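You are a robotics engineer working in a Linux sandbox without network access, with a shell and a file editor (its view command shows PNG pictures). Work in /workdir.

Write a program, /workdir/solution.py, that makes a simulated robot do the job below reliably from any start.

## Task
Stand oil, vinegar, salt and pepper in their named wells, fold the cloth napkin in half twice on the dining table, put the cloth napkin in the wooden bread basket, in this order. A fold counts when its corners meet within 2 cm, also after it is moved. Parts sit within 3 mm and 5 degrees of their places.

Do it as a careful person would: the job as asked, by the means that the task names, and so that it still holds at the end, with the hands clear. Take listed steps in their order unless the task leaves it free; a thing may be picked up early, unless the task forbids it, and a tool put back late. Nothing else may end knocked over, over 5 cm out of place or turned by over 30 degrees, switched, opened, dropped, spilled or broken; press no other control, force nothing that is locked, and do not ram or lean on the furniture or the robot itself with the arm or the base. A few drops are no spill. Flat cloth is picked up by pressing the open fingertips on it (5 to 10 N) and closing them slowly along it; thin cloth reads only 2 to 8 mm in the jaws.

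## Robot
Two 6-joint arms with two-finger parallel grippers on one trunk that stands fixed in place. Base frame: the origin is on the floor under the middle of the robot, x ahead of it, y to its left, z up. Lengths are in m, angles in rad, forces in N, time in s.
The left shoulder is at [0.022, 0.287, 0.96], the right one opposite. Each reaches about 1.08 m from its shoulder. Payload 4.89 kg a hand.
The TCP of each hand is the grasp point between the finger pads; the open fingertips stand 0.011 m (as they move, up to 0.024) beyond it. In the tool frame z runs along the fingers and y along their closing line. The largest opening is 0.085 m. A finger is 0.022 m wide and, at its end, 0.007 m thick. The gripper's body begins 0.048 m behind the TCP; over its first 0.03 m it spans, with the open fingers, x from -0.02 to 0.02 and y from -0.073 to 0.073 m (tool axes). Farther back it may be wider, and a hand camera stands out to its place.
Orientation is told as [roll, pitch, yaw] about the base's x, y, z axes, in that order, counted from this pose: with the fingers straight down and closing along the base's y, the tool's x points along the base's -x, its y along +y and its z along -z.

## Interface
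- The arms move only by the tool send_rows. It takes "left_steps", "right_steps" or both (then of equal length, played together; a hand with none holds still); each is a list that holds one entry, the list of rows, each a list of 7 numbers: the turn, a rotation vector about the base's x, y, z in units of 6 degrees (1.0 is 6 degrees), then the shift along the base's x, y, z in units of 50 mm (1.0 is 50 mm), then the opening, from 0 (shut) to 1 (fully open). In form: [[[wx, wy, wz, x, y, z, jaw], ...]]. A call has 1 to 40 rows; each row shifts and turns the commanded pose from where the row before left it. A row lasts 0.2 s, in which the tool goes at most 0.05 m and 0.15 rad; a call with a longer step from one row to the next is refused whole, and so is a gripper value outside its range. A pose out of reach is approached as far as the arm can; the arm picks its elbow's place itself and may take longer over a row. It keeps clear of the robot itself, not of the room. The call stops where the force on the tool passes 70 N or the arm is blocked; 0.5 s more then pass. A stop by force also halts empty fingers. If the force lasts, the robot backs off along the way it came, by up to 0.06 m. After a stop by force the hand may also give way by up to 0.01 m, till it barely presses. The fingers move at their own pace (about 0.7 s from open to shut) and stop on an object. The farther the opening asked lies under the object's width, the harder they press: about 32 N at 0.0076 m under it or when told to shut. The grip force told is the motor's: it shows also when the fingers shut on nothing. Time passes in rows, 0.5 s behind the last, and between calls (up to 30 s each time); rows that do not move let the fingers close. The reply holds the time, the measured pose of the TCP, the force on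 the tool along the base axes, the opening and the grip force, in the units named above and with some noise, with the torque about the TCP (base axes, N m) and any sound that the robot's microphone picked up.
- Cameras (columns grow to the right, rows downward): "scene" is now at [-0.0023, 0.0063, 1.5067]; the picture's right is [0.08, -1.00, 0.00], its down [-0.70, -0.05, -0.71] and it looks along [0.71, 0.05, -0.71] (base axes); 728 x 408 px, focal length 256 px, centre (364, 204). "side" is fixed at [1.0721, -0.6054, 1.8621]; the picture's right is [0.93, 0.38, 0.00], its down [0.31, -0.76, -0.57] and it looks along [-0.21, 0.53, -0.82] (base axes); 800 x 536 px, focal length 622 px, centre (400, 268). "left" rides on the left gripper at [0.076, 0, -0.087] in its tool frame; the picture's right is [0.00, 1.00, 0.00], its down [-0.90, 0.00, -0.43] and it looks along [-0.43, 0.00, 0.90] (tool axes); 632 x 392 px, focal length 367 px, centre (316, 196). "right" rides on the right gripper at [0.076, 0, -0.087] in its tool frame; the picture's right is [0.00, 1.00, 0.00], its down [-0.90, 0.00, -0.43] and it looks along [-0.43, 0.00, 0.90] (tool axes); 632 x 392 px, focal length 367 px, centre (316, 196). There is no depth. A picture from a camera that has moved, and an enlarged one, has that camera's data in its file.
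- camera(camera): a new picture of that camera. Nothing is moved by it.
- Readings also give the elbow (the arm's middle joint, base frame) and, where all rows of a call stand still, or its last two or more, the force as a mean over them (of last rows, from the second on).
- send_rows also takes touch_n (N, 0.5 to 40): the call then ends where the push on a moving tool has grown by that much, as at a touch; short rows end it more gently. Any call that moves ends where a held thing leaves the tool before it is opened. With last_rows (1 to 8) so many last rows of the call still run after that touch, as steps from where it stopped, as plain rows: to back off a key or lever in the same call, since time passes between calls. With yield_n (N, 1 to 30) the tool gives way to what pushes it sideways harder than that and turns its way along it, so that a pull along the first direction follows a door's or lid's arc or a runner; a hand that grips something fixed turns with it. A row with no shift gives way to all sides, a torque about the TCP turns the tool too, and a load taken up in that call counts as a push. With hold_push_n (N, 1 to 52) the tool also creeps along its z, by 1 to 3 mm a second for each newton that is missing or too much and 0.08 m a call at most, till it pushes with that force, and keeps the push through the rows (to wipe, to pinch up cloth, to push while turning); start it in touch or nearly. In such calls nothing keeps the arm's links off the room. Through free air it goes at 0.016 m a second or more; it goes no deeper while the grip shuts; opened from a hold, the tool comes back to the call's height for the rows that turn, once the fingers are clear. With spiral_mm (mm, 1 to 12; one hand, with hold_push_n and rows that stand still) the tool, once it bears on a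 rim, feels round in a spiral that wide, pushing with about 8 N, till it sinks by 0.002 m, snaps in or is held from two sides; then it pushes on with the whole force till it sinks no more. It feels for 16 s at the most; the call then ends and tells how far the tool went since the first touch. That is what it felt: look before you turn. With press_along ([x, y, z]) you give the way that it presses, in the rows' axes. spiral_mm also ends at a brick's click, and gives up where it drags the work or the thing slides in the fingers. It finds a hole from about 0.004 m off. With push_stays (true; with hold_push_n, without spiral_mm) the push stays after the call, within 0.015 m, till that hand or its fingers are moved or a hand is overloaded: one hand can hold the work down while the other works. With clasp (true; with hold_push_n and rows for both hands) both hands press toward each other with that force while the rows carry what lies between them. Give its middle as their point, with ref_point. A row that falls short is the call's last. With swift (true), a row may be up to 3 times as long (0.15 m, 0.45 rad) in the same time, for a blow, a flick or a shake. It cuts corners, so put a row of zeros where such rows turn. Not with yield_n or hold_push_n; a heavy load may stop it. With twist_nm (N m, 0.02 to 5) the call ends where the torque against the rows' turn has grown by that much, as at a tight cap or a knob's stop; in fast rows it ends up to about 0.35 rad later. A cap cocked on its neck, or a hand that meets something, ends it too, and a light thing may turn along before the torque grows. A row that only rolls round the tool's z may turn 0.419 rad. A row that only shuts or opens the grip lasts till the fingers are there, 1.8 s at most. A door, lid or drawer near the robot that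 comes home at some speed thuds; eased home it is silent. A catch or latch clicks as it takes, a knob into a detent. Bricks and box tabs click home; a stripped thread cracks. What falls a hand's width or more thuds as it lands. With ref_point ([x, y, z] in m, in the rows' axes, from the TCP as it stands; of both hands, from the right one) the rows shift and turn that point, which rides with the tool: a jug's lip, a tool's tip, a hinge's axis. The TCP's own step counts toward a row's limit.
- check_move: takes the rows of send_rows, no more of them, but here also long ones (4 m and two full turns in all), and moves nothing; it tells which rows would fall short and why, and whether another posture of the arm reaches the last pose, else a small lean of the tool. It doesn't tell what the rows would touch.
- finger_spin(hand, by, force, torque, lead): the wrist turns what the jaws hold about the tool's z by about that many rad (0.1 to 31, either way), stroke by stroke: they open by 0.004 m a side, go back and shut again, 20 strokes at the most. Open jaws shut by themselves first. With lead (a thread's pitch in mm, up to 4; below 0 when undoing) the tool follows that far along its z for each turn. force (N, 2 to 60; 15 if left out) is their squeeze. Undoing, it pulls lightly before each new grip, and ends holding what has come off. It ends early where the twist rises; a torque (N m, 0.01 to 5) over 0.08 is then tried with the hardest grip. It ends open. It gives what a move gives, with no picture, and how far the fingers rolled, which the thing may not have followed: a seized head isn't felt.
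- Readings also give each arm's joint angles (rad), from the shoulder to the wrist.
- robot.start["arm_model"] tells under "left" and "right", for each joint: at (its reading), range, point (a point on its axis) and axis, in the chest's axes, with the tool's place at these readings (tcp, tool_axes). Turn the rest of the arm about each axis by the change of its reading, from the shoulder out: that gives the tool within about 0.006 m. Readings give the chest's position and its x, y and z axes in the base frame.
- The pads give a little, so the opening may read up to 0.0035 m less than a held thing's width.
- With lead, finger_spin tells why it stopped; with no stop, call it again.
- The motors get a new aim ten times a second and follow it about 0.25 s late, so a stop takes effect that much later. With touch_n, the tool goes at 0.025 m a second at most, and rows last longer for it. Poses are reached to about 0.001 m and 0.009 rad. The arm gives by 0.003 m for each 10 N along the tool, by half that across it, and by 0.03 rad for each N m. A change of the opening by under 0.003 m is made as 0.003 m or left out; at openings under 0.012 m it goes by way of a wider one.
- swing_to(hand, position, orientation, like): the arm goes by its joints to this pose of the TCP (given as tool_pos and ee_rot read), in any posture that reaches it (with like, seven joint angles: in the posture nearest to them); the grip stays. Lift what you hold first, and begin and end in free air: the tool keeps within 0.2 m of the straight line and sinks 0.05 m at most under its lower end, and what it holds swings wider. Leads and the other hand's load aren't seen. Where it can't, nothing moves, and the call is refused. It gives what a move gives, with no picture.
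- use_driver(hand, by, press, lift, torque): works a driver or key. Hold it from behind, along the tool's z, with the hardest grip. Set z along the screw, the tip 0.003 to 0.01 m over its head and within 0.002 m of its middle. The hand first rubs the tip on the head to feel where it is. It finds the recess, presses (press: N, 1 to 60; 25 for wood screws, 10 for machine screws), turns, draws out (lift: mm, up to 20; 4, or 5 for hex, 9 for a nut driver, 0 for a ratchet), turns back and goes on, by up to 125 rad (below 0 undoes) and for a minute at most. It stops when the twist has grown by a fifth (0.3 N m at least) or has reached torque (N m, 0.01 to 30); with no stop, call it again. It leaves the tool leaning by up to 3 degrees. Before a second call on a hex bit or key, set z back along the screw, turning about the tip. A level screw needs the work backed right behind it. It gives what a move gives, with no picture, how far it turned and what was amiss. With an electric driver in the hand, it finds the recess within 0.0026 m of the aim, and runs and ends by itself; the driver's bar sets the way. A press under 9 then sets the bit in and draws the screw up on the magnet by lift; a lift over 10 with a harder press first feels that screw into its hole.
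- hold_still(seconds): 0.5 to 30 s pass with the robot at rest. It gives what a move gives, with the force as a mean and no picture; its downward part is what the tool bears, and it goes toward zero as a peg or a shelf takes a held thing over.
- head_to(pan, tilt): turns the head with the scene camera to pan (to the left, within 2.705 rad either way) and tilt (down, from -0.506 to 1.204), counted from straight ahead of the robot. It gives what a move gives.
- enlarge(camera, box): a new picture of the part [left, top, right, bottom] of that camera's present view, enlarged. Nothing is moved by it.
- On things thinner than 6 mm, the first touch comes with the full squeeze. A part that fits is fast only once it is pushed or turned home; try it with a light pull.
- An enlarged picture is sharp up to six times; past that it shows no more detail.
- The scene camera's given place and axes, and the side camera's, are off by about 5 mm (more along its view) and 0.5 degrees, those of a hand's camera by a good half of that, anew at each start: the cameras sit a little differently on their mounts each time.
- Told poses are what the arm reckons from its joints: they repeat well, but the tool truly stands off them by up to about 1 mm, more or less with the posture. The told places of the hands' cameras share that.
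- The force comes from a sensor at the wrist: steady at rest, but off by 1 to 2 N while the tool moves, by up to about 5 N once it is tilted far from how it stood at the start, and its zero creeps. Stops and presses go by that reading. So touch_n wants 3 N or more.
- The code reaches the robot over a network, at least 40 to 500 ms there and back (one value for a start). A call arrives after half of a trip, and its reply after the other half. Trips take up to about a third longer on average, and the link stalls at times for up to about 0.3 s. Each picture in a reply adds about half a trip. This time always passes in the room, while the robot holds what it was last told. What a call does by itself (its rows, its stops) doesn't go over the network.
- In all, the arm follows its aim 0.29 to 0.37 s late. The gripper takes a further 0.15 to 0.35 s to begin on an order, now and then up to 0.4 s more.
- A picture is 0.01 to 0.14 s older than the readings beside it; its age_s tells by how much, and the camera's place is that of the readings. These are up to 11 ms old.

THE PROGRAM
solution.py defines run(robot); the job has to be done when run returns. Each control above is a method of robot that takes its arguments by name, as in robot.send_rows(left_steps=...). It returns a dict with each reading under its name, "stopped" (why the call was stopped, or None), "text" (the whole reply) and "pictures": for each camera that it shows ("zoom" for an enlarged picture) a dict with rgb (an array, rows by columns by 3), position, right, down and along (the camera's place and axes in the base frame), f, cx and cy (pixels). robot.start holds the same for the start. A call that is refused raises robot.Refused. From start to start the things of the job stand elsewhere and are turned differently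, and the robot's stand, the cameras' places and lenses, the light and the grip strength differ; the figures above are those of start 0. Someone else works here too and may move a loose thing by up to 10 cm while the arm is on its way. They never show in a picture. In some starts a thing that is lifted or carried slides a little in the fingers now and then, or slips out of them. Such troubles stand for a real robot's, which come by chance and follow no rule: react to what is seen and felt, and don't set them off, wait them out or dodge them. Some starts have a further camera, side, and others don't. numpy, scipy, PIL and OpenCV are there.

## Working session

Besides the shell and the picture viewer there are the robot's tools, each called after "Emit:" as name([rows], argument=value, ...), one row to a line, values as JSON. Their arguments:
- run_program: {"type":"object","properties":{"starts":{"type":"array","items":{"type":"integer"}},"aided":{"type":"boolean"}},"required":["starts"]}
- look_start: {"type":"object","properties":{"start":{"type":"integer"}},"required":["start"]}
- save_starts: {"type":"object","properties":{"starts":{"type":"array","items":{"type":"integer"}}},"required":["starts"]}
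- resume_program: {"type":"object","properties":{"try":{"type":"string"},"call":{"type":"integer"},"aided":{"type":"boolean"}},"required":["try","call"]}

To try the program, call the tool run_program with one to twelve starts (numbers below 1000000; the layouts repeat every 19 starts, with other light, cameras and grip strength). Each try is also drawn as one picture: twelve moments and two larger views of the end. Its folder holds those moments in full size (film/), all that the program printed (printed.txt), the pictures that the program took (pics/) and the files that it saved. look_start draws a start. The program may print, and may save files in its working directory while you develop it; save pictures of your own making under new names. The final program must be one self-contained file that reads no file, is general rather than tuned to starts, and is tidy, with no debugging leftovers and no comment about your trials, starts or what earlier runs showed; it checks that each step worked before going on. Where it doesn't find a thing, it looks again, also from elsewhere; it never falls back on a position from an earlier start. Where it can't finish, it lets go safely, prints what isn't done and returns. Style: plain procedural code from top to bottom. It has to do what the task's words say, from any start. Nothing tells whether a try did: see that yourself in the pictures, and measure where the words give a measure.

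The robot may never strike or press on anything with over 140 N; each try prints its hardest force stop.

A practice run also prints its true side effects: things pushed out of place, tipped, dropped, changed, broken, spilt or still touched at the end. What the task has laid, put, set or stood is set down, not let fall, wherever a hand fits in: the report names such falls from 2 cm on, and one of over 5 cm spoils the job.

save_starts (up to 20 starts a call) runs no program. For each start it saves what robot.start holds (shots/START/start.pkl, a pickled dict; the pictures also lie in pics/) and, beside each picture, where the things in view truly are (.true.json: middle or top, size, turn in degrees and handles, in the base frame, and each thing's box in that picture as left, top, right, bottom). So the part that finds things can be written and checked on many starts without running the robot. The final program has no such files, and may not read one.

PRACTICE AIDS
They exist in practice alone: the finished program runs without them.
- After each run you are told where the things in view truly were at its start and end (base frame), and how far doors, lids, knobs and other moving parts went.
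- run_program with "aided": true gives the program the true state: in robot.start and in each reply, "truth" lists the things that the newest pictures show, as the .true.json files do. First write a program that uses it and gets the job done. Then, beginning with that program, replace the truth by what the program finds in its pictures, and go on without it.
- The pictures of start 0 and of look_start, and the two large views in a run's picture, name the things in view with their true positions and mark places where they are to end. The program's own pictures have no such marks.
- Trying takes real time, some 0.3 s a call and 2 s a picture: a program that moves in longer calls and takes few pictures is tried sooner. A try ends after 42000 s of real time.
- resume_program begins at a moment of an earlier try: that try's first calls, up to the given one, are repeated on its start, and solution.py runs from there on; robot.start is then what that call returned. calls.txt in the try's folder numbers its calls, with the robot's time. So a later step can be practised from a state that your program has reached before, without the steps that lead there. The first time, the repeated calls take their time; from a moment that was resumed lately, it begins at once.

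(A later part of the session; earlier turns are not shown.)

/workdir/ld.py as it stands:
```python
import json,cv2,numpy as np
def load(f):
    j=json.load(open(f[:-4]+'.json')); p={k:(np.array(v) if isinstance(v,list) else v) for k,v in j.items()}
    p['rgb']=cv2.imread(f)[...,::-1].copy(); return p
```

Emit:
run_program(starts=[612,613,614,615,616,617,618,619,620,621,622,623], aided=true)

```text
start 612: the program ran to its end; ended at 144 s after 72 calls; force stops 0; side effects: none; picture: runs/025_start612/film.png
truly, at the start (base frame, m): oil cruet middle [0.925, -0.285, 0.816], turned 0.0 degrees; vinegar cruet middle [0.85, -0.195, 0.816], turned 0.0 degrees; salt cellar middle [0.925, -0.195, 0.803], turned 0.0 degrees; pepper pot middle [0.85, -0.285, 0.803], turned 0.0 degrees; cloth napkin middle [0.821, 0.051, 0.751], its own corners [[0.686, -0.125, 0.751], [0.985, -0.085, 0.751], [0.952, 0.217, 0.751], [0.651, 0.177, 0.751]], 100% lying open; dining table top [1.0, 0.05, 0.75], turned 0.0 degrees; wooden bread basket top [0.771, 0.339, 0.754], turned -75.0 degrees; cruet stand middle [0.72, -0.24, 0.779], turned -90.0 degrees; cruet board middle [0.8, -0.24, 0.758], turned -90.0 degrees; wooden bread basket middle [0.771, 0.339, 0.77], turned -75.0 degrees
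truly, at the end (base frame, m): oil cruet middle [0.925, -0.285, 0.816], turned 0.0 degrees; vinegar cruet middle [0.85, -0.195, 0.816], turned 0.0 degrees; salt cellar middle [0.925, -0.195, 0.803], turned 0.0 degrees; pepper pot middle [0.85, -0.285, 0.803], turned 0.0 degrees; cloth napkin middle [0.775, 0.337, 0.758], its own corners [[0.864, 0.281, 0.756], [0.859, 0.288, 0.759], [0.864, 0.277, 0.755], [0.86, 0.278, 0.756]], 26% lying open; dining table top [1.0, 0.05, 0.75], turned 0.0 degrees; wooden bread basket top [0.771, 0.339, 0.754], turned -75.0 degrees; cruet stand middle [0.72, -0.24, 0.779], turned -90.0 degrees; wooden bread basket middle [0.771, 0.339, 0.77], turned -75.0 degrees; cruet board middle [0.8, -0.24, 0.758], turned -90.0 degrees
truly, parts that move: green mailer right front ear turns from 90 (shut) to 0 (open) degrees: -0 at the start, -0 to -0 on the way, -0 at the end; green mailer front wall turns from 90 (shut) to 0 (open) degrees: 0 at the start, 0 to 0 on the way, 0 at the end; green mailer left front ear turns from 90 (shut) to 0 (open) degrees: -0 at the start, -0 to -0 on the way, -0 at the end
Not done: oil, vinegar, salt, pepper

start 613: the program ran to its end; ended at 139 s after 72 calls; force stops 0; side effects: none; picture: runs/025_start613/film.png
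truly, at the start (base frame, m): oil cruet middle [0.925, -0.285, 0.816], turned 0.0 degrees; vinegar cruet middle [0.85, -0.195, 0.816], turned 0.0 degrees; salt cellar middle [0.925, -0.195, 0.803], turned 0.0 degrees; pepper pot middle [0.85, -0.285, 0.803], turned 0.0 degrees; cloth napkin middle [0.821, 0.051, 0.751], its own corners [[0.686, -0.125, 0.751], [0.985, -0.085, 0.751], [0.952, 0.217, 0.751], [0.651, 0.177, 0.751]], 100% lying open; dining table top [1.0, 0.05, 0.75], turned 0.0 degrees; wooden bread basket top [0.789, 0.403, 0.754], turned -66.0 degrees; cruet stand middle [0.72, -0.24, 0.779], turned -90.0 degrees; cruet board middle [0.8, -0.24, 0.758], turned -90.0 degrees
truly, at the end (base frame, m): oil cruet middle [0.925, -0.285, 0.816], turned 0.0 degrees; vinegar cruet middle [0.85, -0.195, 0.816], turned 0.0 degrees; salt cellar middle [0.925, -0.195, 0.803], turned 0.0 degrees; pepper pot middle [0.85, -0.285, 0.803], turned 0.0 degrees; cloth napkin middle [0.792, 0.4, 0.759], its own corners [[0.89, 0.365, 0.755], [0.886, 0.372, 0.762], [0.894, 0.373, 0.755], [0.893, 0.373, 0.756]], 25% lying open; dining table top [1.0, 0.05, 0.75], turned 0.0 degrees; wooden bread basket top [0.789, 0.403, 0.754], turned -66.0 degrees; cruet stand middle [0.72, -0.24, 0.779], turned -90.0 degrees; wooden bread basket middle [0.789, 0.403, 0.77], turned -66.0 degrees; cruet board middle [0.8, -0.24, 0.758], turned -90.0 degrees
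truly, parts that move: green mailer right front ear turns from 90 (shut) to 0 (open) degrees: -0 at the start, -0 to -0 on the way, -0 at the end; green mailer front wall turns from 90 (shut) to 0 (open) degrees: 0 at the start, 0 to 0 on the way, 0 at the end; green mailer left front ear turns from 90 (shut) to 0 (open) degrees: -0 at the start, -0 to -0 on the way, -0 at the end
Not done: oil, vinegar, salt, pepper

start 614: the program ran to its end; ended at 194 s after 89 calls; force stops 0; side effects: none; picture: runs/025_start614/film.png
truly, at the start (base frame, m): oil cruet middle [0.925, -0.285, 0.816], turned 0.0 degrees; vinegar cruet middle [0.85, -0.195, 0.816], turned 0.0 degrees; salt cellar middle [0.925, -0.195, 0.803], turned 0.0 degrees; pepper pot middle [0.85, -0.285, 0.803], turned 0.0 degrees; cloth napkin middle [0.821, 0.051, 0.751], its own corners [[0.686, -0.125, 0.751], [0.985, -0.085, 0.751], [0.951, 0.217, 0.751], [0.651, 0.177, 0.751]], 100% lying open; dining table top [1.0, 0.05, 0.75], turned 0.0 degrees; wooden bread basket top [0.793, 0.338, 0.754], turned -101.0 degrees; cruet stand middle [0.72, -0.24, 0.779], turned -90.0 degrees
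truly, at the end (base frame, m): oil cruet middle [0.925, -0.285, 0.816], turned 0.0 degrees; vinegar cruet middle [0.85, -0.195, 0.816], turned 0.0 degrees; salt cellar middle [0.925, -0.195, 0.803], turned 0.0 degrees; pepper pot middle [0.85, -0.285, 0.803], turned 0.0 degrees; cloth napkin middle [0.798, 0.369, 0.758], its own corners [[0.858, 0.284, 0.763], [0.858, 0.287, 0.767], [0.85, 0.286, 0.757], [0.844, 0.28, 0.763]], 26% lying open; dining table top [1.0, 0.05, 0.75], turned 0.0 degrees; wooden bread basket top [0.797, 0.371, 0.754], turned -101.0 degrees; cruet stand middle [0.72, -0.24, 0.779], turned -90.0 degrees; wooden bread basket middle [0.797, 0.371, 0.77], turned -101.0 degrees; cruet board middle [0.8, -0.24, 0.758], turned -90.0 degrees
truly, parts that move: green mailer left front ear turns from 90 (shut) to 0 (open) degrees: -0 at the start, -0 to -0 on the way, -0 at the end; green mailer front wall turns from 90 (shut) to 0 (open) degrees: 0 at the start, 0 to 0 on the way, 0 at the end; green mailer right front ear turns from 90 (shut) to 0 (open) degrees: -0 at the start, -0 to -0 on the way, -0 at the end
Not done: oil, vinegar, salt, pepper

start 615: the program ran to its end; ended at 133 s after 72 calls; force stops 0; side effects: none; picture: runs/025_start615/film.png
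truly, at the start (base frame, m): oil cruet middle [0.925, -0.285, 0.816], turned 0.0 degrees; vinegar cruet middle [0.85, -0.195, 0.816], turned 0.0 degrees; salt cellar middle [0.925, -0.195, 0.803], turned 0.0 degrees; pepper pot middle [0.85, -0.285, 0.803], turned 0.0 degrees; cloth napkin middle [0.821, 0.051, 0.751], its own corners [[0.686, -0.125, 0.751], [0.985, -0.085, 0.751], [0.952, 0.217, 0.751], [0.651, 0.177, 0.751]], 100% lying open; dining table top [1.0, 0.05, 0.75], turned 0.0 degrees; wooden bread basket top [0.778, 0.388, 0.754], turned -64.0 degrees; cruet stand middle [0.72, -0.24, 0.779], turned -90.0 degrees; wooden bread basket middle [0.778, 0.388, 0.77], turned -64.0 degrees; cruet board middle [0.8, -0.24, 0.758], turned -90.0 degrees
truly, at the end (base frame, m): oil cruet middle [0.925, -0.285, 0.816], turned 0.0 degrees; vinegar cruet middle [0.85, -0.195, 0.816], turned 0.0 degrees; salt cellar middle [0.925, -0.195, 0.803], turned 0.0 degrees; pepper pot middle [0.85, -0.285, 0.803], turned 0.0 degrees; cloth napkin middle [0.78, 0.381, 0.758], its own corners [[0.88, 0.346, 0.755], [0.875, 0.353, 0.759], [0.872, 0.326, 0.755], [0.873, 0.34, 0.755]], 26% lying open; dining table top [1.0, 0.05, 0.75], turned 0.0 degrees; wooden bread basket top [0.778, 0.388, 0.754], turned -64.0 degrees; wooden bread basket middle [0.778, 0.388, 0.77], turned -64.0 degrees; cruet stand middle [0.72, -0.24, 0.779], turned -90.0 degrees; cruet board middle [0.8, -0.24, 0.758], turned -90.0 degrees
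truly, parts that move: green mailer right front ear turns from 90 (shut) to 0 (open) degrees: -0 at the start, -0 to -0 on the way, -0 at the end; green mailer front wall turns from 90 (shut) to 0 (open) degrees: 0 at the start, 0 to 0 on the way, 0 at the end; green mailer left front ear turns from 90 (shut) to 0 (open) degrees: -0 at the start, -0 to -0 on the way, -0 at the end
Not done: oil, vinegar, salt, pepper

start 616: the program ran to its end; ended at 146 s after 72 calls; force stops 0; side effects: none; picture: runs/025_start616/film.png
truly, at the start (base frame, m): oil cruet middle [0.925, -0.285, 0.816], turned 0.0 degrees; vinegar cruet middle [0.85, -0.195, 0.816], turned 0.0 degrees; salt cellar middle [0.925, -0.195, 0.803], turned 0.0 degrees; pepper pot middle [0.85, -0.285, 0.803], turned 0.0 degrees; cloth napkin middle [0.821, 0.051, 0.751], its own corners [[0.686, -0.125, 0.751], [0.985, -0.085, 0.751], [0.952, 0.217, 0.751], [0.651, 0.177, 0.751]], 100% lying open; dining table top [1.0, 0.05, 0.75], turned 0.0 degrees; wooden bread basket top [0.781, 0.388, 0.754], turned -119.0 degrees; cruet stand middle [0.72, -0.24, 0.779], turned -90.0 degrees; cruet board middle [0.8, -0.24, 0.758], turned -90.0 degrees
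truly, at the end (base frame, m): oil cruet middle [0.925, -0.285, 0.816], turned 0.0 degrees; vinegar cruet middle [0.85, -0.195, 0.816], turned 0.0 degrees; salt cellar middle [0.925, -0.195, 0.803], turned 0.0 degrees; pepper pot middle [0.85, -0.285, 0.803], turned 0.0 degrees; cloth napkin middle [0.782, 0.385, 0.757], its own corners [[0.809, 0.278, 0.755], [0.812, 0.288, 0.759], [0.808, 0.284, 0.755], [0.807, 0.287, 0.756]], 26% lying open; dining table top [1.0, 0.05, 0.75], turned 0.0 degrees; wooden bread basket top [0.781, 0.388, 0.754], turned -119.0 degrees; wooden bread basket middle [0.781, 0.388, 0.77], turned -119.0 degrees; cruet stand middle [0.72, -0.24, 0.779], turned -90.0 degrees; cruet board middle [0.8, -0.24, 0.758], turned -90.0 degrees
truly, parts that move: green mailer right front ear turns from 90 (shut) to 0 (open) degrees: -0 at the start, -0 to -0 on the way, -0 at the end; green mailer front wall turns from 90 (shut) to 0 (open) degrees: 0 at the start, 0 to 0 on the way, 0 at the end; green mailer left front ear turns from 90 (shut) to 0 (open) degrees: -0 at the start, -0 to -0 on the way, -0 at the end
Not done: oil, vinegar, salt, pepper

start 617: the program ran to its end; ended at 147 s after 72 calls; force stops 0; side effects: none; picture: runs/025_start617/film.png
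truly, at the start (base frame, m): oil cruet middle [0.925, -0.285, 0.816], turned 0.0 degrees; vinegar cruet middle [0.85, -0.195, 0.816], turned 0.0 degrees; salt cellar middle [0.925, -0.195, 0.803], turned 0.0 degrees; pepper pot middle [0.85, -0.285, 0.803], turned 0.0 degrees; cloth napkin middle [0.821, 0.051, 0.751], its own corners [[0.686, -0.125, 0.751], [0.985, -0.085, 0.751], [0.952, 0.217, 0.751], [0.651, 0.177, 0.751]], 100% lying open; dining table top [1.0, 0.05, 0.75], turned 0.0 degrees; wooden bread basket top [0.773, 0.377, 0.754], turned -112.0 degrees; cruet stand middle [0.72, -0.24, 0.779], turned -90.0 degrees; cruet board middle [0.8, -0.24, 0.758], turned -90.0 degrees
truly, at the end (base frame, m): oil cruet middle [0.925, -0.285, 0.816], turned 0.0 degrees; vinegar cruet middle [0.85, -0.195, 0.816], turned 0.0 degrees; salt cellar middle [0.925, -0.195, 0.803], turned 0.0 degrees; pepper pot middle [0.85, -0.285, 0.803], turned 0.0 degrees; cloth napkin middle [0.77, 0.364, 0.758], its own corners [[0.807, 0.263, 0.755], [0.81, 0.274, 0.759], [0.811, 0.265, 0.755], [0.811, 0.272, 0.755]], 26% lying open; dining table top [1.0, 0.05, 0.75], turned 0.0 degrees; wooden bread basket top [0.773, 0.377, 0.754], turned -112.0 degrees; wooden bread basket middle [0.773, 0.377, 0.77], turned -112.0 degrees; cruet stand middle [0.72, -0.24, 0.779], turned -90.0 degrees; cruet board middle [0.8, -0.24, 0.758], turned -90.0 degrees
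truly, parts that move: green mailer right front ear turns from 90 (shut) to 0 (open) degrees: -0 at the start, -0 to -0 on the way, -0 at the end; green mailer front wall turns from 90 (shut) to 0 (open) degrees: 0 at the start, 0 to 0 on the way, 0 at the end; green mailer left front ear turns from 90 (shut) to 0 (open) degrees: -0 at the start, -0 to -0 on the way, -0 at the end
Not done: oil, vinegar, salt, pepper

start 618: the program ran to its end; ended at 134 s after 72 calls; force stops 0; side effects: none; picture: runs/025_start618/film.png
truly, at the start (base frame, m): oil cruet middle [0.925, -0.285, 0.816], turned 0.0 degrees; vinegar cruet middle [0.85, -0.195, 0.816], turned 0.0 degrees; salt cellar middle [0.925, -0.195, 0.803], turned 0.0 degrees; pepper pot middle [0.85, -0.285, 0.803], turned 0.0 degrees; cloth napkin middle [0.821, 0.051, 0.751], its own corners [[0.686, -0.125, 0.751], [0.985, -0.085, 0.751], [0.952, 0.217, 0.751], [0.651, 0.177, 0.751]], 100% lying open; dining table top [1.0, 0.05, 0.75], turned 0.0 degrees; wooden bread basket top [0.746, 0.381, 0.754], turned -83.0 degrees; cruet stand middle [0.72, -0.24, 0.779], turned -90.0 degrees; cruet board middle [0.8, -0.24, 0.758], turned -90.0 degrees
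truly, at the end (base frame, m): oil cruet middle [0.925, -0.285, 0.816], turned 0.0 degrees; vinegar cruet middle [0.85, -0.195, 0.816], turned 0.0 degrees; salt cellar middle [0.925, -0.195, 0.803], turned 0.0 degrees; pepper pot middle [0.85, -0.285, 0.803], turned 0.0 degrees; cloth napkin middle [0.748, 0.377, 0.758], its own corners [[0.829, 0.31, 0.756], [0.826, 0.318, 0.76], [0.827, 0.305, 0.755], [0.827, 0.309, 0.756]], 25% lying open; dining table top [1.0, 0.05, 0.75], turned 0.0 degrees; wooden bread basket top [0.746, 0.381, 0.754], turned -83.0 degrees; wooden bread basket middle [0.746, 0.381, 0.77], turned -83.0 degrees; cruet stand middle [0.72, -0.24, 0.779], turned -90.0 degrees; cruet board middle [0.8, -0.24, 0.758], turned -90.0 degrees
truly, parts that move: green mailer right front ear turns from 90 (shut) to 0 (open) degrees: -0 at the start, -0 to -0 on the way, -0 at the end; green mailer front wall turns from 90 (shut) to 0 (open) degrees: 0 at the start, 0 to 0 on the way, 0 at the end; green mailer left front ear turns from 90 (shut) to 0 (open) degrees: -0 at the start, -0 to -0 on the way, -0 at the end
Not done: oil, vinegar, salt, pepper

start 619: the program ran to its end; ended at 151 s after 72 calls; force stops 0; side effects: none; picture: runs/025_start619/film.png
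truly, at the start (base frame, m): oil cruet middle [0.925, -0.285, 0.816], turned 0.0 degrees; vinegar cruet middle [0.85, -0.195, 0.816], turned 0.0 degrees; salt cellar middle [0.925, -0.195, 0.803], turned 0.0 degrees; pepper pot middle [0.85, -0.285, 0.803], turned 0.0 degrees; cloth napkin middle [0.821, 0.051, 0.751], its own corners [[0.686, -0.125, 0.751], [0.985, -0.085, 0.751], [0.952, 0.217, 0.751], [0.651, 0.177, 0.751]], 100% lying open; dining table top [1.0, 0.05, 0.75], turned 0.0 degrees; wooden bread basket top [0.82, 0.366, 0.754], turned -85.0 degrees; cruet stand middle [0.72, -0.24, 0.779], turned -90.0 degrees; cruet board middle [0.8, -0.24, 0.758], turned -90.0 degrees
truly, at the end (base frame, m): oil cruet middle [0.925, -0.285, 0.816], turned 0.0 degrees; vinegar cruet middle [0.85, -0.195, 0.816], turned 0.0 degrees; salt cellar middle [0.925, -0.195, 0.803], turned 0.0 degrees; pepper pot middle [0.85, -0.285, 0.803], turned 0.0 degrees; cloth napkin middle [0.823, 0.357, 0.76], its own corners [[0.902, 0.294, 0.768], [0.905, 0.312, 0.767], [0.886, 0.28, 0.755], [0.896, 0.282, 0.754]], 26% lying open; dining table top [1.0, 0.05, 0.75], turned 0.0 degrees; wooden bread basket top [0.82, 0.366, 0.754], turned -85.0 degrees; cruet stand middle [0.72, -0.24, 0.779], turned -90.0 degrees; wooden bread basket middle [0.82, 0.366, 0.77], turned -85.0 degrees; cruet board middle [0.8, -0.24, 0.758], turned -90.0 degrees
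truly, parts that move: green mailer right front ear turns from 90 (shut) to 0 (open) degrees: -0 at the start, -0 to -0 on the way, -0 at the end; green mailer front wall turns from 90 (shut) to 0 (open) degrees: 0 at the start, 0 to 0 on the way, 0 at the end; green mailer left front ear turns from 90 (shut) to 0 (open) degrees: -0 at the start, -0 to -0 on the way, -0 at the end
Not done: oil, vinegar, salt, pepper

start 620: the program ran to its end; ended at 173 s after 73 calls; force stops 0; side effects: none; picture: runs/025_start620/film.png
truly, at the start (base frame, m): oil cruet middle [0.925, -0.285, 0.816], turned 0.0 degrees; vinegar cruet middle [0.85, -0.195, 0.816], turned 0.0 degrees; salt cellar middle [0.925, -0.195, 0.803], turned 0.0 degrees; pepper pot middle [0.85, -0.285, 0.803], turned 0.0 degrees; cloth napkin middle [0.821, 0.051, 0.751], its own corners [[0.686, -0.125, 0.751], [0.985, -0.085, 0.751], [0.952, 0.217, 0.751], [0.651, 0.177, 0.751]], 100% lying open; dining table top [1.0, 0.05, 0.75], turned 0.0 degrees; wooden bread basket top [0.751, 0.364, 0.754], turned -91.0 degrees; cruet stand middle [0.72, -0.24, 0.779], turned -90.0 degrees; cruet board middle [0.8, -0.24, 0.758], turned -90.0 degrees; wooden bread basket middle [0.751, 0.364, 0.77], turned -91.0 degrees
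truly, at the end (base frame, m): oil cruet middle [0.925, -0.285, 0.816], turned 0.0 degrees; vinegar cruet middle [0.85, -0.195, 0.816], turned 0.0 degrees; salt cellar middle [0.925, -0.195, 0.803], turned 0.0 degrees; pepper pot middle [0.85, -0.285, 0.803], turned 0.0 degrees; cloth napkin middle [0.754, 0.361, 0.758], its own corners [[0.821, 0.28, 0.756], [0.82, 0.289, 0.759], [0.831, 0.285, 0.755], [0.825, 0.284, 0.756]], 25% lying open; dining table top [1.0, 0.05, 0.75], turned 0.0 degrees; wooden bread basket top [0.751, 0.364, 0.754], turned -91.0 degrees; wooden bread basket middle [0.751, 0.364, 0.77], turned -91.0 degrees; cruet stand middle [0.72, -0.24, 0.779], turned -90.0 degrees; cruet board middle [0.8, -0.24, 0.758], turned -90.0 degrees
truly, parts that move: green mailer right front ear turns from 90 (shut) to 0 (open) degrees: -0 at the start, -0 to -0 on the way, -0 at the end; green mailer front wall turns from 90 (shut) to 0 (open) degrees: 0 at the start, 0 to 0 on the way, 0 at the end; green mailer left front ear turns from 90 (shut) to 0 (open) degrees: -0 at the start, -0 to -0 on the way, -0 at the end
Not done: oil, vinegar, salt, pepper

start 621: the program ran to its end; ended at 192 s after 75 calls; force stops 0; side effects: none; picture: runs/025_start621/film.png
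truly, at the start (base frame, m): oil cruet middle [0.925, -0.285, 0.816], turned 0.0 degrees; vinegar cruet middle [0.85, -0.195, 0.816], turned 0.0 degrees; salt cellar middle [0.925, -0.195, 0.803], turned 0.0 degrees; pepper pot middle [0.85, -0.285, 0.803], turned 0.0 degrees; cloth napkin middle [0.821, 0.051, 0.751], its own corners [[0.686, -0.125, 0.751], [0.985, -0.085, 0.751], [0.952, 0.217, 0.751], [0.651, 0.177, 0.751]], 100% lying open; dining table top [1.0, 0.05, 0.75], turned 0.0 degrees; wooden bread basket top [0.745, 0.385, 0.754], turned -87.0 degrees; cruet stand middle [0.72, -0.24, 0.779], turned -90.0 degrees
truly, at the end (base frame, m): oil cruet middle [0.925, -0.285, 0.816], turned 0.0 degrees; vinegar cruet middle [0.85, -0.195, 0.816], turned 0.0 degrees; salt cellar middle [0.925, -0.195, 0.803], turned 0.0 degrees; pepper pot middle [0.85, -0.285, 0.803], turned 0.0 degrees; cloth napkin middle [0.747, 0.387, 0.761], its own corners [[0.822, 0.324, 0.756], [0.819, 0.33, 0.758], [0.819, 0.3, 0.755], [0.818, 0.305, 0.756]], 26% lying open; dining table top [1.0, 0.05, 0.75], turned 0.0 degrees; wooden bread basket top [0.745, 0.385, 0.754], turned -87.0 degrees; wooden bread basket middle [0.745, 0.385, 0.77], turned -87.0 degrees; cruet stand middle [0.72, -0.24, 0.779], turned -90.0 degrees; cruet board middle [0.8, -0.24, 0.758], turned -90.0 degrees
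truly, parts that move: green mailer right front ear turns from 90 (shut) to 0 (open) degrees: -0 at the start, -0 to -0 on the way, -0 at the end; green mailer front wall turns from 90 (shut) to 0 (open) degrees: 0 at the start, 0 to 0 on the way, 0 at the end; green mailer left front ear turns from 90 (shut) to 0 (open) degrees: -0 at the start, -0 to -0 on the way, -0 at the end
Not done: oil, vinegar, salt, pepper

start 622: the program ran to its end; ended at 145 s after 72 calls; force stops 0; side effects: none; picture: runs/025_start622/film.png
truly, at the start (base frame, m): oil cruet middle [0.925, -0.285, 0.816], turned 0.0 degrees; vinegar cruet middle [0.85, -0.195, 0.816], turned 0.0 degrees; salt cellar middle [0.925, -0.195, 0.803], turned 0.0 degrees; pepper pot middle [0.85, -0.285, 0.803], turned 0.0 degrees; cloth napkin middle [0.821, 0.051, 0.751], its own corners [[0.686, -0.125, 0.751], [0.985, -0.085, 0.751], [0.952, 0.217, 0.751], [0.651, 0.177, 0.751]], 100% lying open; dining table top [1.0, 0.05, 0.75], turned 0.0 degrees; wooden bread basket top [0.768, 0.347, 0.754], turned -93.0 degrees; cruet stand middle [0.72, -0.24, 0.779], turned -90.0 degrees; cruet board middle [0.8, -0.24, 0.758], turned -90.0 degrees
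truly, at the end (base frame, m): oil cruet middle [0.925, -0.285, 0.816], turned 0.0 degrees; vinegar cruet middle [0.85, -0.195, 0.816], turned 0.0 degrees; salt cellar middle [0.925, -0.195, 0.803], turned 0.0 degrees; pepper pot middle [0.85, -0.285, 0.803], turned 0.0 degrees; cloth napkin middle [0.765, 0.34, 0.758], its own corners [[0.822, 0.245, 0.755], [0.822, 0.257, 0.762], [0.818, 0.251, 0.755], [0.822, 0.258, 0.755]], 25% lying open; dining table top [1.0, 0.05, 0.75], turned 0.0 degrees; wooden bread basket top [0.768, 0.347, 0.754], turned -93.0 degrees; wooden bread basket middle [0.768, 0.347, 0.77], turned -93.0 degrees; cruet stand middle [0.72, -0.24, 0.779], turned -90.0 degrees; cruet board middle [0.8, -0.24, 0.758], turned -90.0 degrees
truly, parts that move: green mailer right front ear turns from 90 (shut) to 0 (open) degrees: -0 at the start, -0 to -0 on the way, -0 at the end; green mailer front wall turns from 90 (shut) to 0 (open) degrees: 0 at the start, 0 to 0 on the way, 0 at the end; green mailer left front ear turns from 90 (shut) to 0 (open) degrees: -0 at the start, -0 to -0 on the way, -0 at the end
Not done: oil, vinegar, salt, pepper

start 623: the program ran to its end; ended at 153 s after 72 calls; force stops 0; side effects: none; picture: runs/025_start623/film.png
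truly, at the start (base frame, m): oil cruet middle [0.925, -0.285, 0.816], turned 0.0 degrees; vinegar cruet middle [0.85, -0.195, 0.816], turned 0.0 degrees; salt cellar middle [0.925, -0.195, 0.803], turned 0.0 degrees; pepper pot middle [0.85, -0.285, 0.803], turned 0.0 degrees; cloth napkin middle [0.821, 0.051, 0.751], its own corners [[0.686, -0.125, 0.751], [0.985, -0.085, 0.751], [0.952, 0.217, 0.751], [0.651, 0.177, 0.751]], 100% lying open; dining table top [1.0, 0.05, 0.75], turned 0.0 degrees; wooden bread basket top [0.797, 0.402, 0.754], turned -113.0 degrees; cruet stand middle [0.72, -0.24, 0.779], turned -90.0 degrees; wooden bread basket middle [0.797, 0.402, 0.77], turned -113.0 degrees; cruet board middle [0.8, -0.24, 0.758], turned -90.0 degrees
truly, at the end (base frame, m): oil cruet middle [0.925, -0.285, 0.816], turned 0.0 degrees; vinegar cruet middle [0.85, -0.195, 0.816], turned 0.0 degrees; salt cellar middle [0.925, -0.195, 0.803], turned 0.0 degrees; pepper pot middle [0.85, -0.285, 0.803], turned 0.0 degrees; cloth napkin middle [0.797, 0.403, 0.759], its own corners [[0.837, 0.312, 0.756], [0.836, 0.318, 0.76], [0.815, 0.293, 0.755], [0.819, 0.298, 0.756]], 27% lying open; dining table top [1.0, 0.05, 0.75], turned 0.0 degrees; wooden bread basket top [0.797, 0.402, 0.754], turned -113.0 degrees; cruet stand middle [0.72, -0.24, 0.779], turned -90.0 degrees; wooden bread basket middle [0.797, 0.402, 0.77], turned -113.0 degrees; cruet board middle [0.8, -0.24, 0.758], turned -90.0 degrees
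truly, parts that move: green mailer right front ear turns from 90 (shut) to 0 (open) degrees: -0 at the start, -0 to -0 on the way, -0 at the end; green mailer front wall turns from 90 (shut) to 0 (open) degrees: 0 at the start, 0 to 0 on the way, 0 at the end; green mailer left front ear turns from 90 (shut) to 0 (open) degrees: -0 at the start, -0 to -0 on the way, -0 at the end
Not done: oil, vinegar, salt, pepper
```

```bash
cd /workdir && python3 rs.py 025 | sed 's/Not done: oil, vinegar, salt, pepper//' && python3 tops.py 025 23 6
```

```text
 612 t0l0m0s0p0 |1 3,-4 -1,-4 ^12 |2 1,-8 -6,-6 3,-2 ^19 M9 |3 3,-8 -2,-10 2,-12 ^29 M12 | p1.5/1.9 h1.5/1.9 p5.2 r2.2 h2.2 p4.8 h4.4 |  1548
 613 t0l0m0s0p0 |1 1,-5 -1,-5 ^12 |2 -1,-8 -4,-5 0,-1 ^23 M8 |3 1,-8 7,-2 8,-2 ^31 M9 | p2.0/1.7 h2.0/1.7 p7.3 r3.1 h3.1 p3.9 h3.9 |  1414
 614 t0l0m0s0p1 |1 4,3 -18,7 ^12 |2 3,0 -11,-7 9,8 ^21 M25 |3 1,-3 -12,-10 -8,-3 ^27 M16 | p1.6/1.6 h1.6/1.6 p3.1 r2.9 h2.9 p3.6 h3.6 |  1667
 615 t0l0m0s0p0 |1 2,-4 -2,-5 ^12 |2 2,-7 -11,-14 -5,-9 ^21 M18 |3 1,-8 -7,-11 -15,-23 ^27 M27 | p1.6/1.6 h1.6/1.6 p2.8 r2.8 h2.8 p7.2 h7.2 |  1289
 616 t0l0m0s0p0 |1 1,-5 -2,-5 ^12 |2 1,-11 -2,2 6,5 ^21 M17 |3 2,-10 -4,-3 -2,-5 ^29 M10 | p1.6/1.6 h1.6/1.6 p6.4 r2.4 h2.4 p3.6 h3.6 |  1418
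 617 t0l0m0s0p0 |1 3,-4 -1,-4 ^12 |2 2,-8 -7,3 -3,25 ^25 M33 |3 1,-11 2,-1 4,-8 ^24 M11 | p2.1/2.1 h2.1/2.1 p7.3 r2.4 h2.4 p3.2 h2.8 |  1424
 618 t0l0m0s0p0 |1 2,-4 -1,-4 ^14 |2 0,-8 -8,-7 2,-1 ^21 M11 |3 2,-8 0,-9 -1,-13 ^30 M13 | p1.9/1.6 h1.9/1.6 p6.1 r2.9 h2.9 p4.0 h3.5 |  1499
 619 t0l0m0s0p0 |1 1,-5 -2,-5 ^12 |2 1,-7 -15,5 -16,54 ^36 M64 |3 -4,-18 -11,-29 -21,-30 ^34 M37 | p1.7/1.7 h1.7/1.7 p2.8 r2.8 h2.8 p3.6 h3.1 |  1470
 620 t0l0m0s0p0 |1 3,-4 0,-4 ^16 |2 -1,-10 -12,-11 -1,-5 ^19 M16 |3 1,-9 5,-5 11,-4 ^30 M12 | p2.9/1.6 h2.0/1.6 p6.8 r3.2 r2.9 h2.9 p6.0 h5.2 |  1706
 621 t0l0m0s0p0 |1 2,-4 -2,-4 ^17 |2 1,-6 1,-7 12,8 ^38 M18 |3 3,-6 -2,-25 -2,-30 ^37 M30 | p2.0/1.7 h2.0/1.7 p7.3 r5.6 r5.6 r5.3 r2.6 h2.6 p3.3 h3.3 |  1861
 622 t0l0m0s0p0 |1 2,-4 -1,-4 ^14 |2 2,-9 -8,5 3,6 ^16 M17 |3 1,-12 0,1 -4,-6 ^30 M13 | p2.9/2.1 h2.1/1.6 p6.5 r2.3 h2.3 p2.9 h2.9 |  1416
 623 t0l0m0s0p0 |1 2,-4 -2,-5 ^13 |2 2,-6 5,-14 11,-7 ^29 M14 |3 3,-5 -8,-25 -10,-31 ^36 M33 | p1.8/1.8 h1.8/1.8 p6.3 r2.8 h2.8 p4.6 h3.5 |  1479
```

View /workdir/my/a.png

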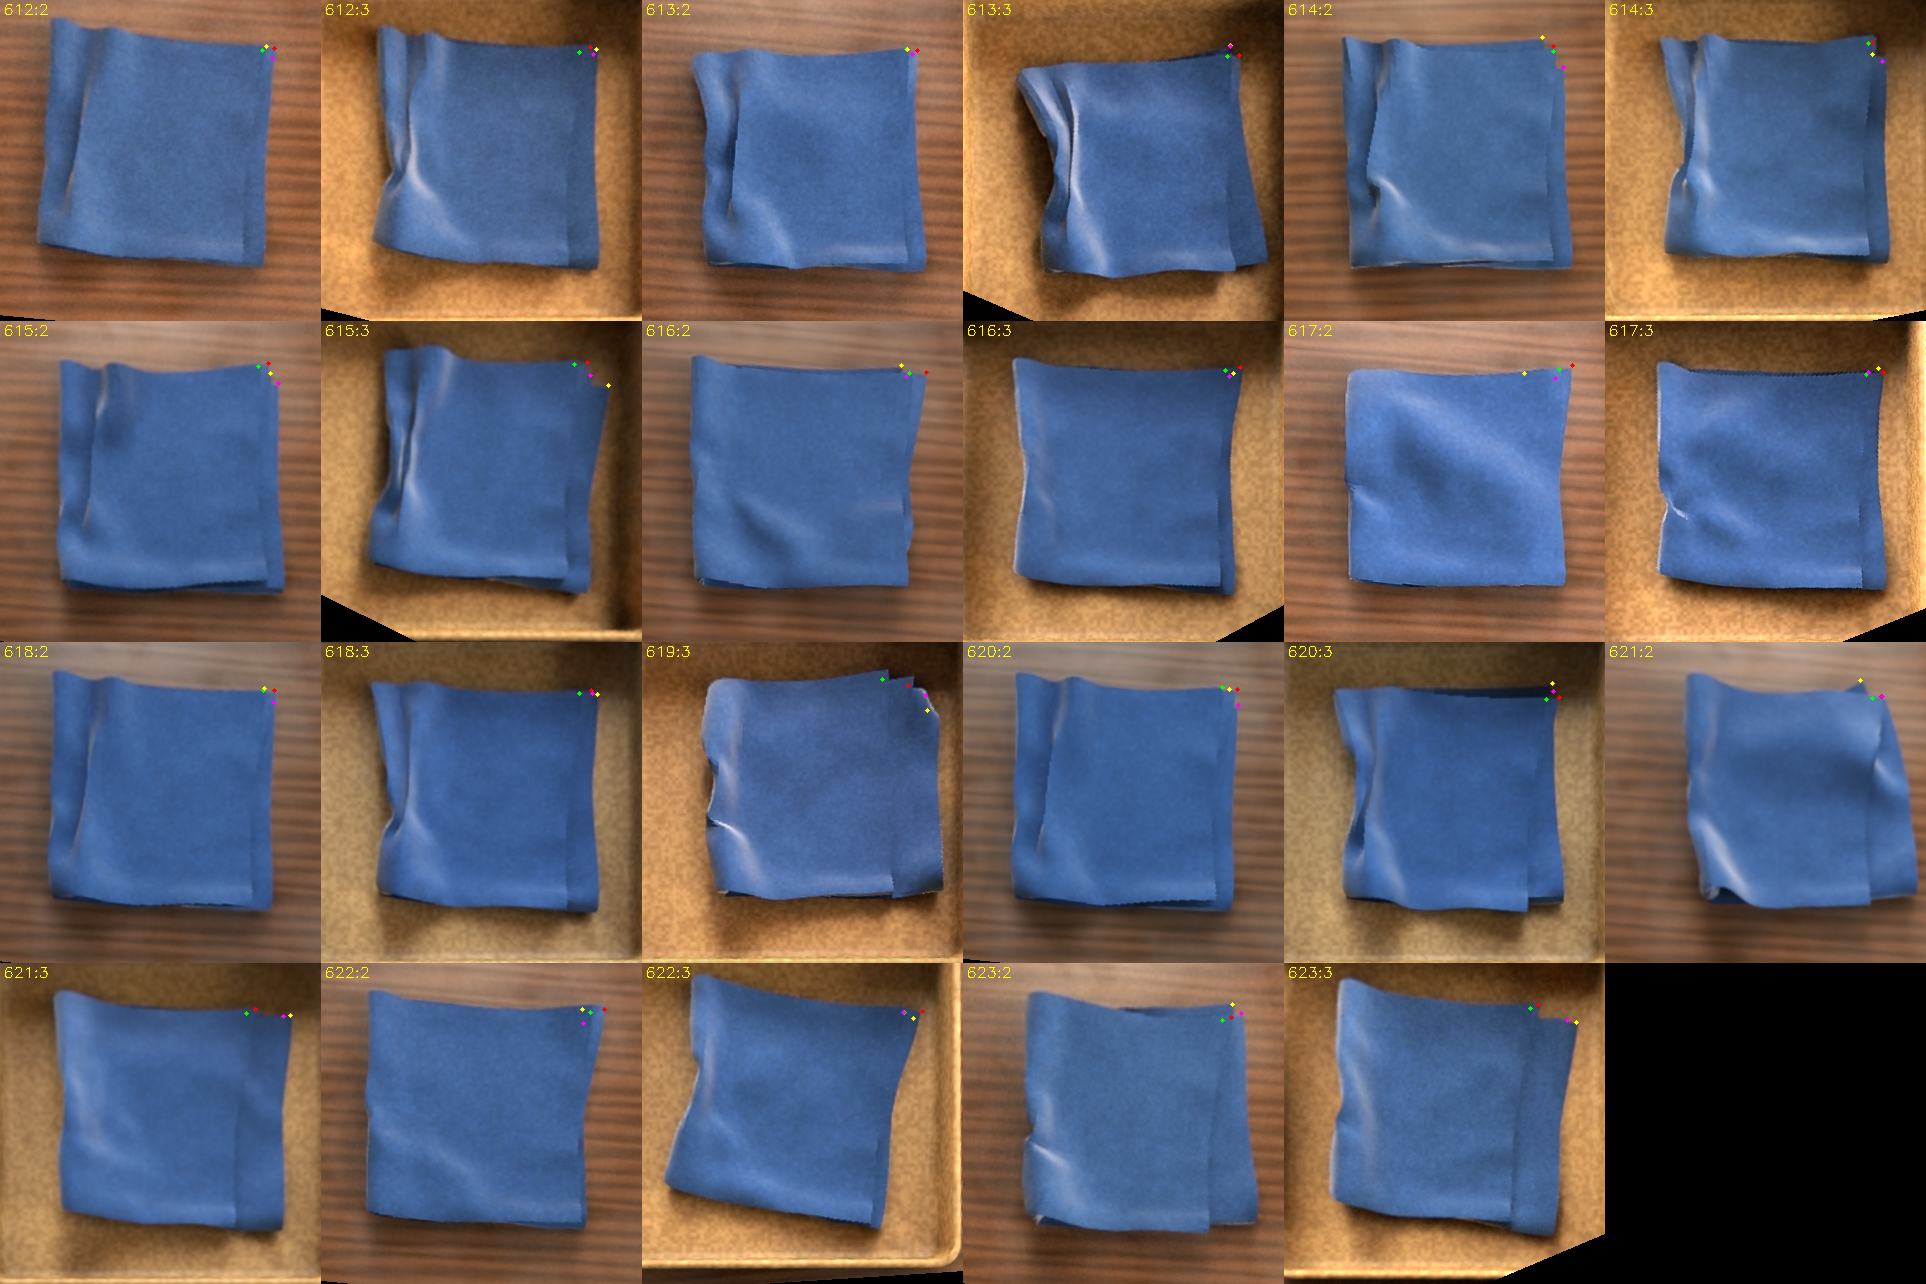

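```bash
cd /workdir
python3 rs.py 018 | cut -d'|' -f1,3,5 | cut -c1-150; grep -h "measure_strip" runs/025_start61[2-7]/log.txt | cut -c1-90;  grep -h "GAP 1" runs/025_start61[2-7]/log.txt | sed 's/.* C //' ; grep -h corners_from_above runs/025_start61[2-3]/log.txt | cut -c1-200; grep -E "pinch|send_rows" runs/025_start612/calls.txt | head -3; nproc
```

```text
 177 t6l4m1s1p1 |2 -7,-7 -22,16 8,18 ^23 M30 | p7.2/6.4 h7.2/6.4 p2.4 r2.4 h2.4 p6.4 h3.2 
 512 t3l2m1s0p0 | Stopped: the salt was not found standing. Not done: salt, pepper, firs 523
 515 t4l2m1s0p0 | Stopped: the salt was not found standing. Not done: salt, pepper, firs 672
 516 t4l4m0s0p0 |2 2,-8 -4,7 1,12 ^22 M20 | p2.0/1.6 h2.0/2.0 p2.4 r2.4 h2.4 p4.0 h4.0 
 517 t5l4m1s0p0 |2 1,-6 -6,15 8,18 ^25 M25 | p6.4/2.0 h6.4/2.0 p2.9 r2.3 h2.3 p4.1 h4.1 
 518 t4l4m0s0p0 |2 2,-8 -5,6 0,9 ^20 M17 | p2.8/2.0 h2.0/2.0 p2.8 r2.4 h2.4 p4.0 h3.6 
 522 t5l4m1s0p0 |2 1,-9 -7,5 -2,22 ^23 M32 | p2.1/2.1 h2.1/2.1 p2.3 r2.3 h2.3 p3.2 h3.2 
 528 t4l4m0s0p0 |2 -5,-11 -2,9 2,9 ^20 M21 | p7.5/2.0 h7.3/2.0 p6.5 r2.5 h2.5 p3.5 h3.5 
 545 t6l4m2s0p0 |2 0,-11 -3,7 3,13 ^20 M24 | p2.0/1.6 h2.0/1.6 p2.4 r2.4 h2.4 p3.2 h3.2 
 559 t4l4m0s0p0 |2 3,-5 2,11 6,12 ^16 M18 | p2.1/2.1 h2.1/2.1 p2.3 r2.3 h2.3 p3.1 h3.1 
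 567 t4l4m0s0p1 |2 1,-9 -7,5 -4,7 ^24 M17 | p2.0/2.0 h2.0/2.0 p2.7 r2.3 h2.3 p7.4 h5.9 
 578 t4l4m0s0p0 |2 2,-6 10,10 15,32 ^30 M40 | p2.0/2.0 h2.0/2.0 p5.9 r2.7 h2.7 p2.7 h2.7 
  82.3 #45 w646  measure_strip  -> ([0.7604,0.0383,0.7527], 0.0995)
  78.8 #45 w497  measure_strip  -> ([0.7575,0.0385,0.7522], 0.1153)
 129.1 #62 w896  measure_strip  -> ([0.7711,0.0377,0.7523], 0.0343)
  75.1 #45 w460  measure_strip  -> ([0.7573,0.0376,0.7522], 0.1035)
  84.4 #45 w585  measure_strip  -> ([0.76,0.038,0.753], 0.1171)
  84.2 #45 w593  measure_strip  -> ([0.7573,0.0392,0.7526], 0.1092)
[[0.847, -0.109, 0.751], [0.844, -0.105, 0.753], [0.815, 0.197, 0.751], [0.814, 0.193, 0.751]]
[[0.848, -0.108, 0.751], [0.846, -0.103, 0.753], [0.811, 0.199, 0.752], [0.811, 0.194, 0.751]]
[[0.849, -0.106, 0.751], [0.845, -0.109, 0.753], [0.838, 0.191, 0.751], [0.82, 0.197, 0.751]]
[[0.845, -0.109, 0.751], [0.843, -0.105, 0.753], [0.812, 0.198, 0.751], [0.811, 0.193, 0.751]]
[[0.85, -0.108, 0.751], [0.848, -0.103, 0.753], [0.814, 0.199, 0.751], [0.813, 0.194, 0.751]]
[[0.847, -0.107, 0.751], [0.844, -0.103, 0.753], [0.812, 0.199, 0.752], [0.811, 0.195, 0.751]]
  47.0 #34 w153  corners_from_above  -> [[0.6861,-0.124,0.751],[0.985,-0.0833,0.751],[0.9533,0.2158,0.751],[0.6528,0.1769,0.751]]
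  48.4 #34 w158  corners_from_above  -> [[0.6868,-0.1236,0.7515],[0.9846,-0.0849,0.7515],[0.9492,0.2156,0.7515],[0.6516,0.1777,0.7515]]
1 2.5 s send_rows
2 4.8 s send_rows
4 6.2 s send_rows
2
```

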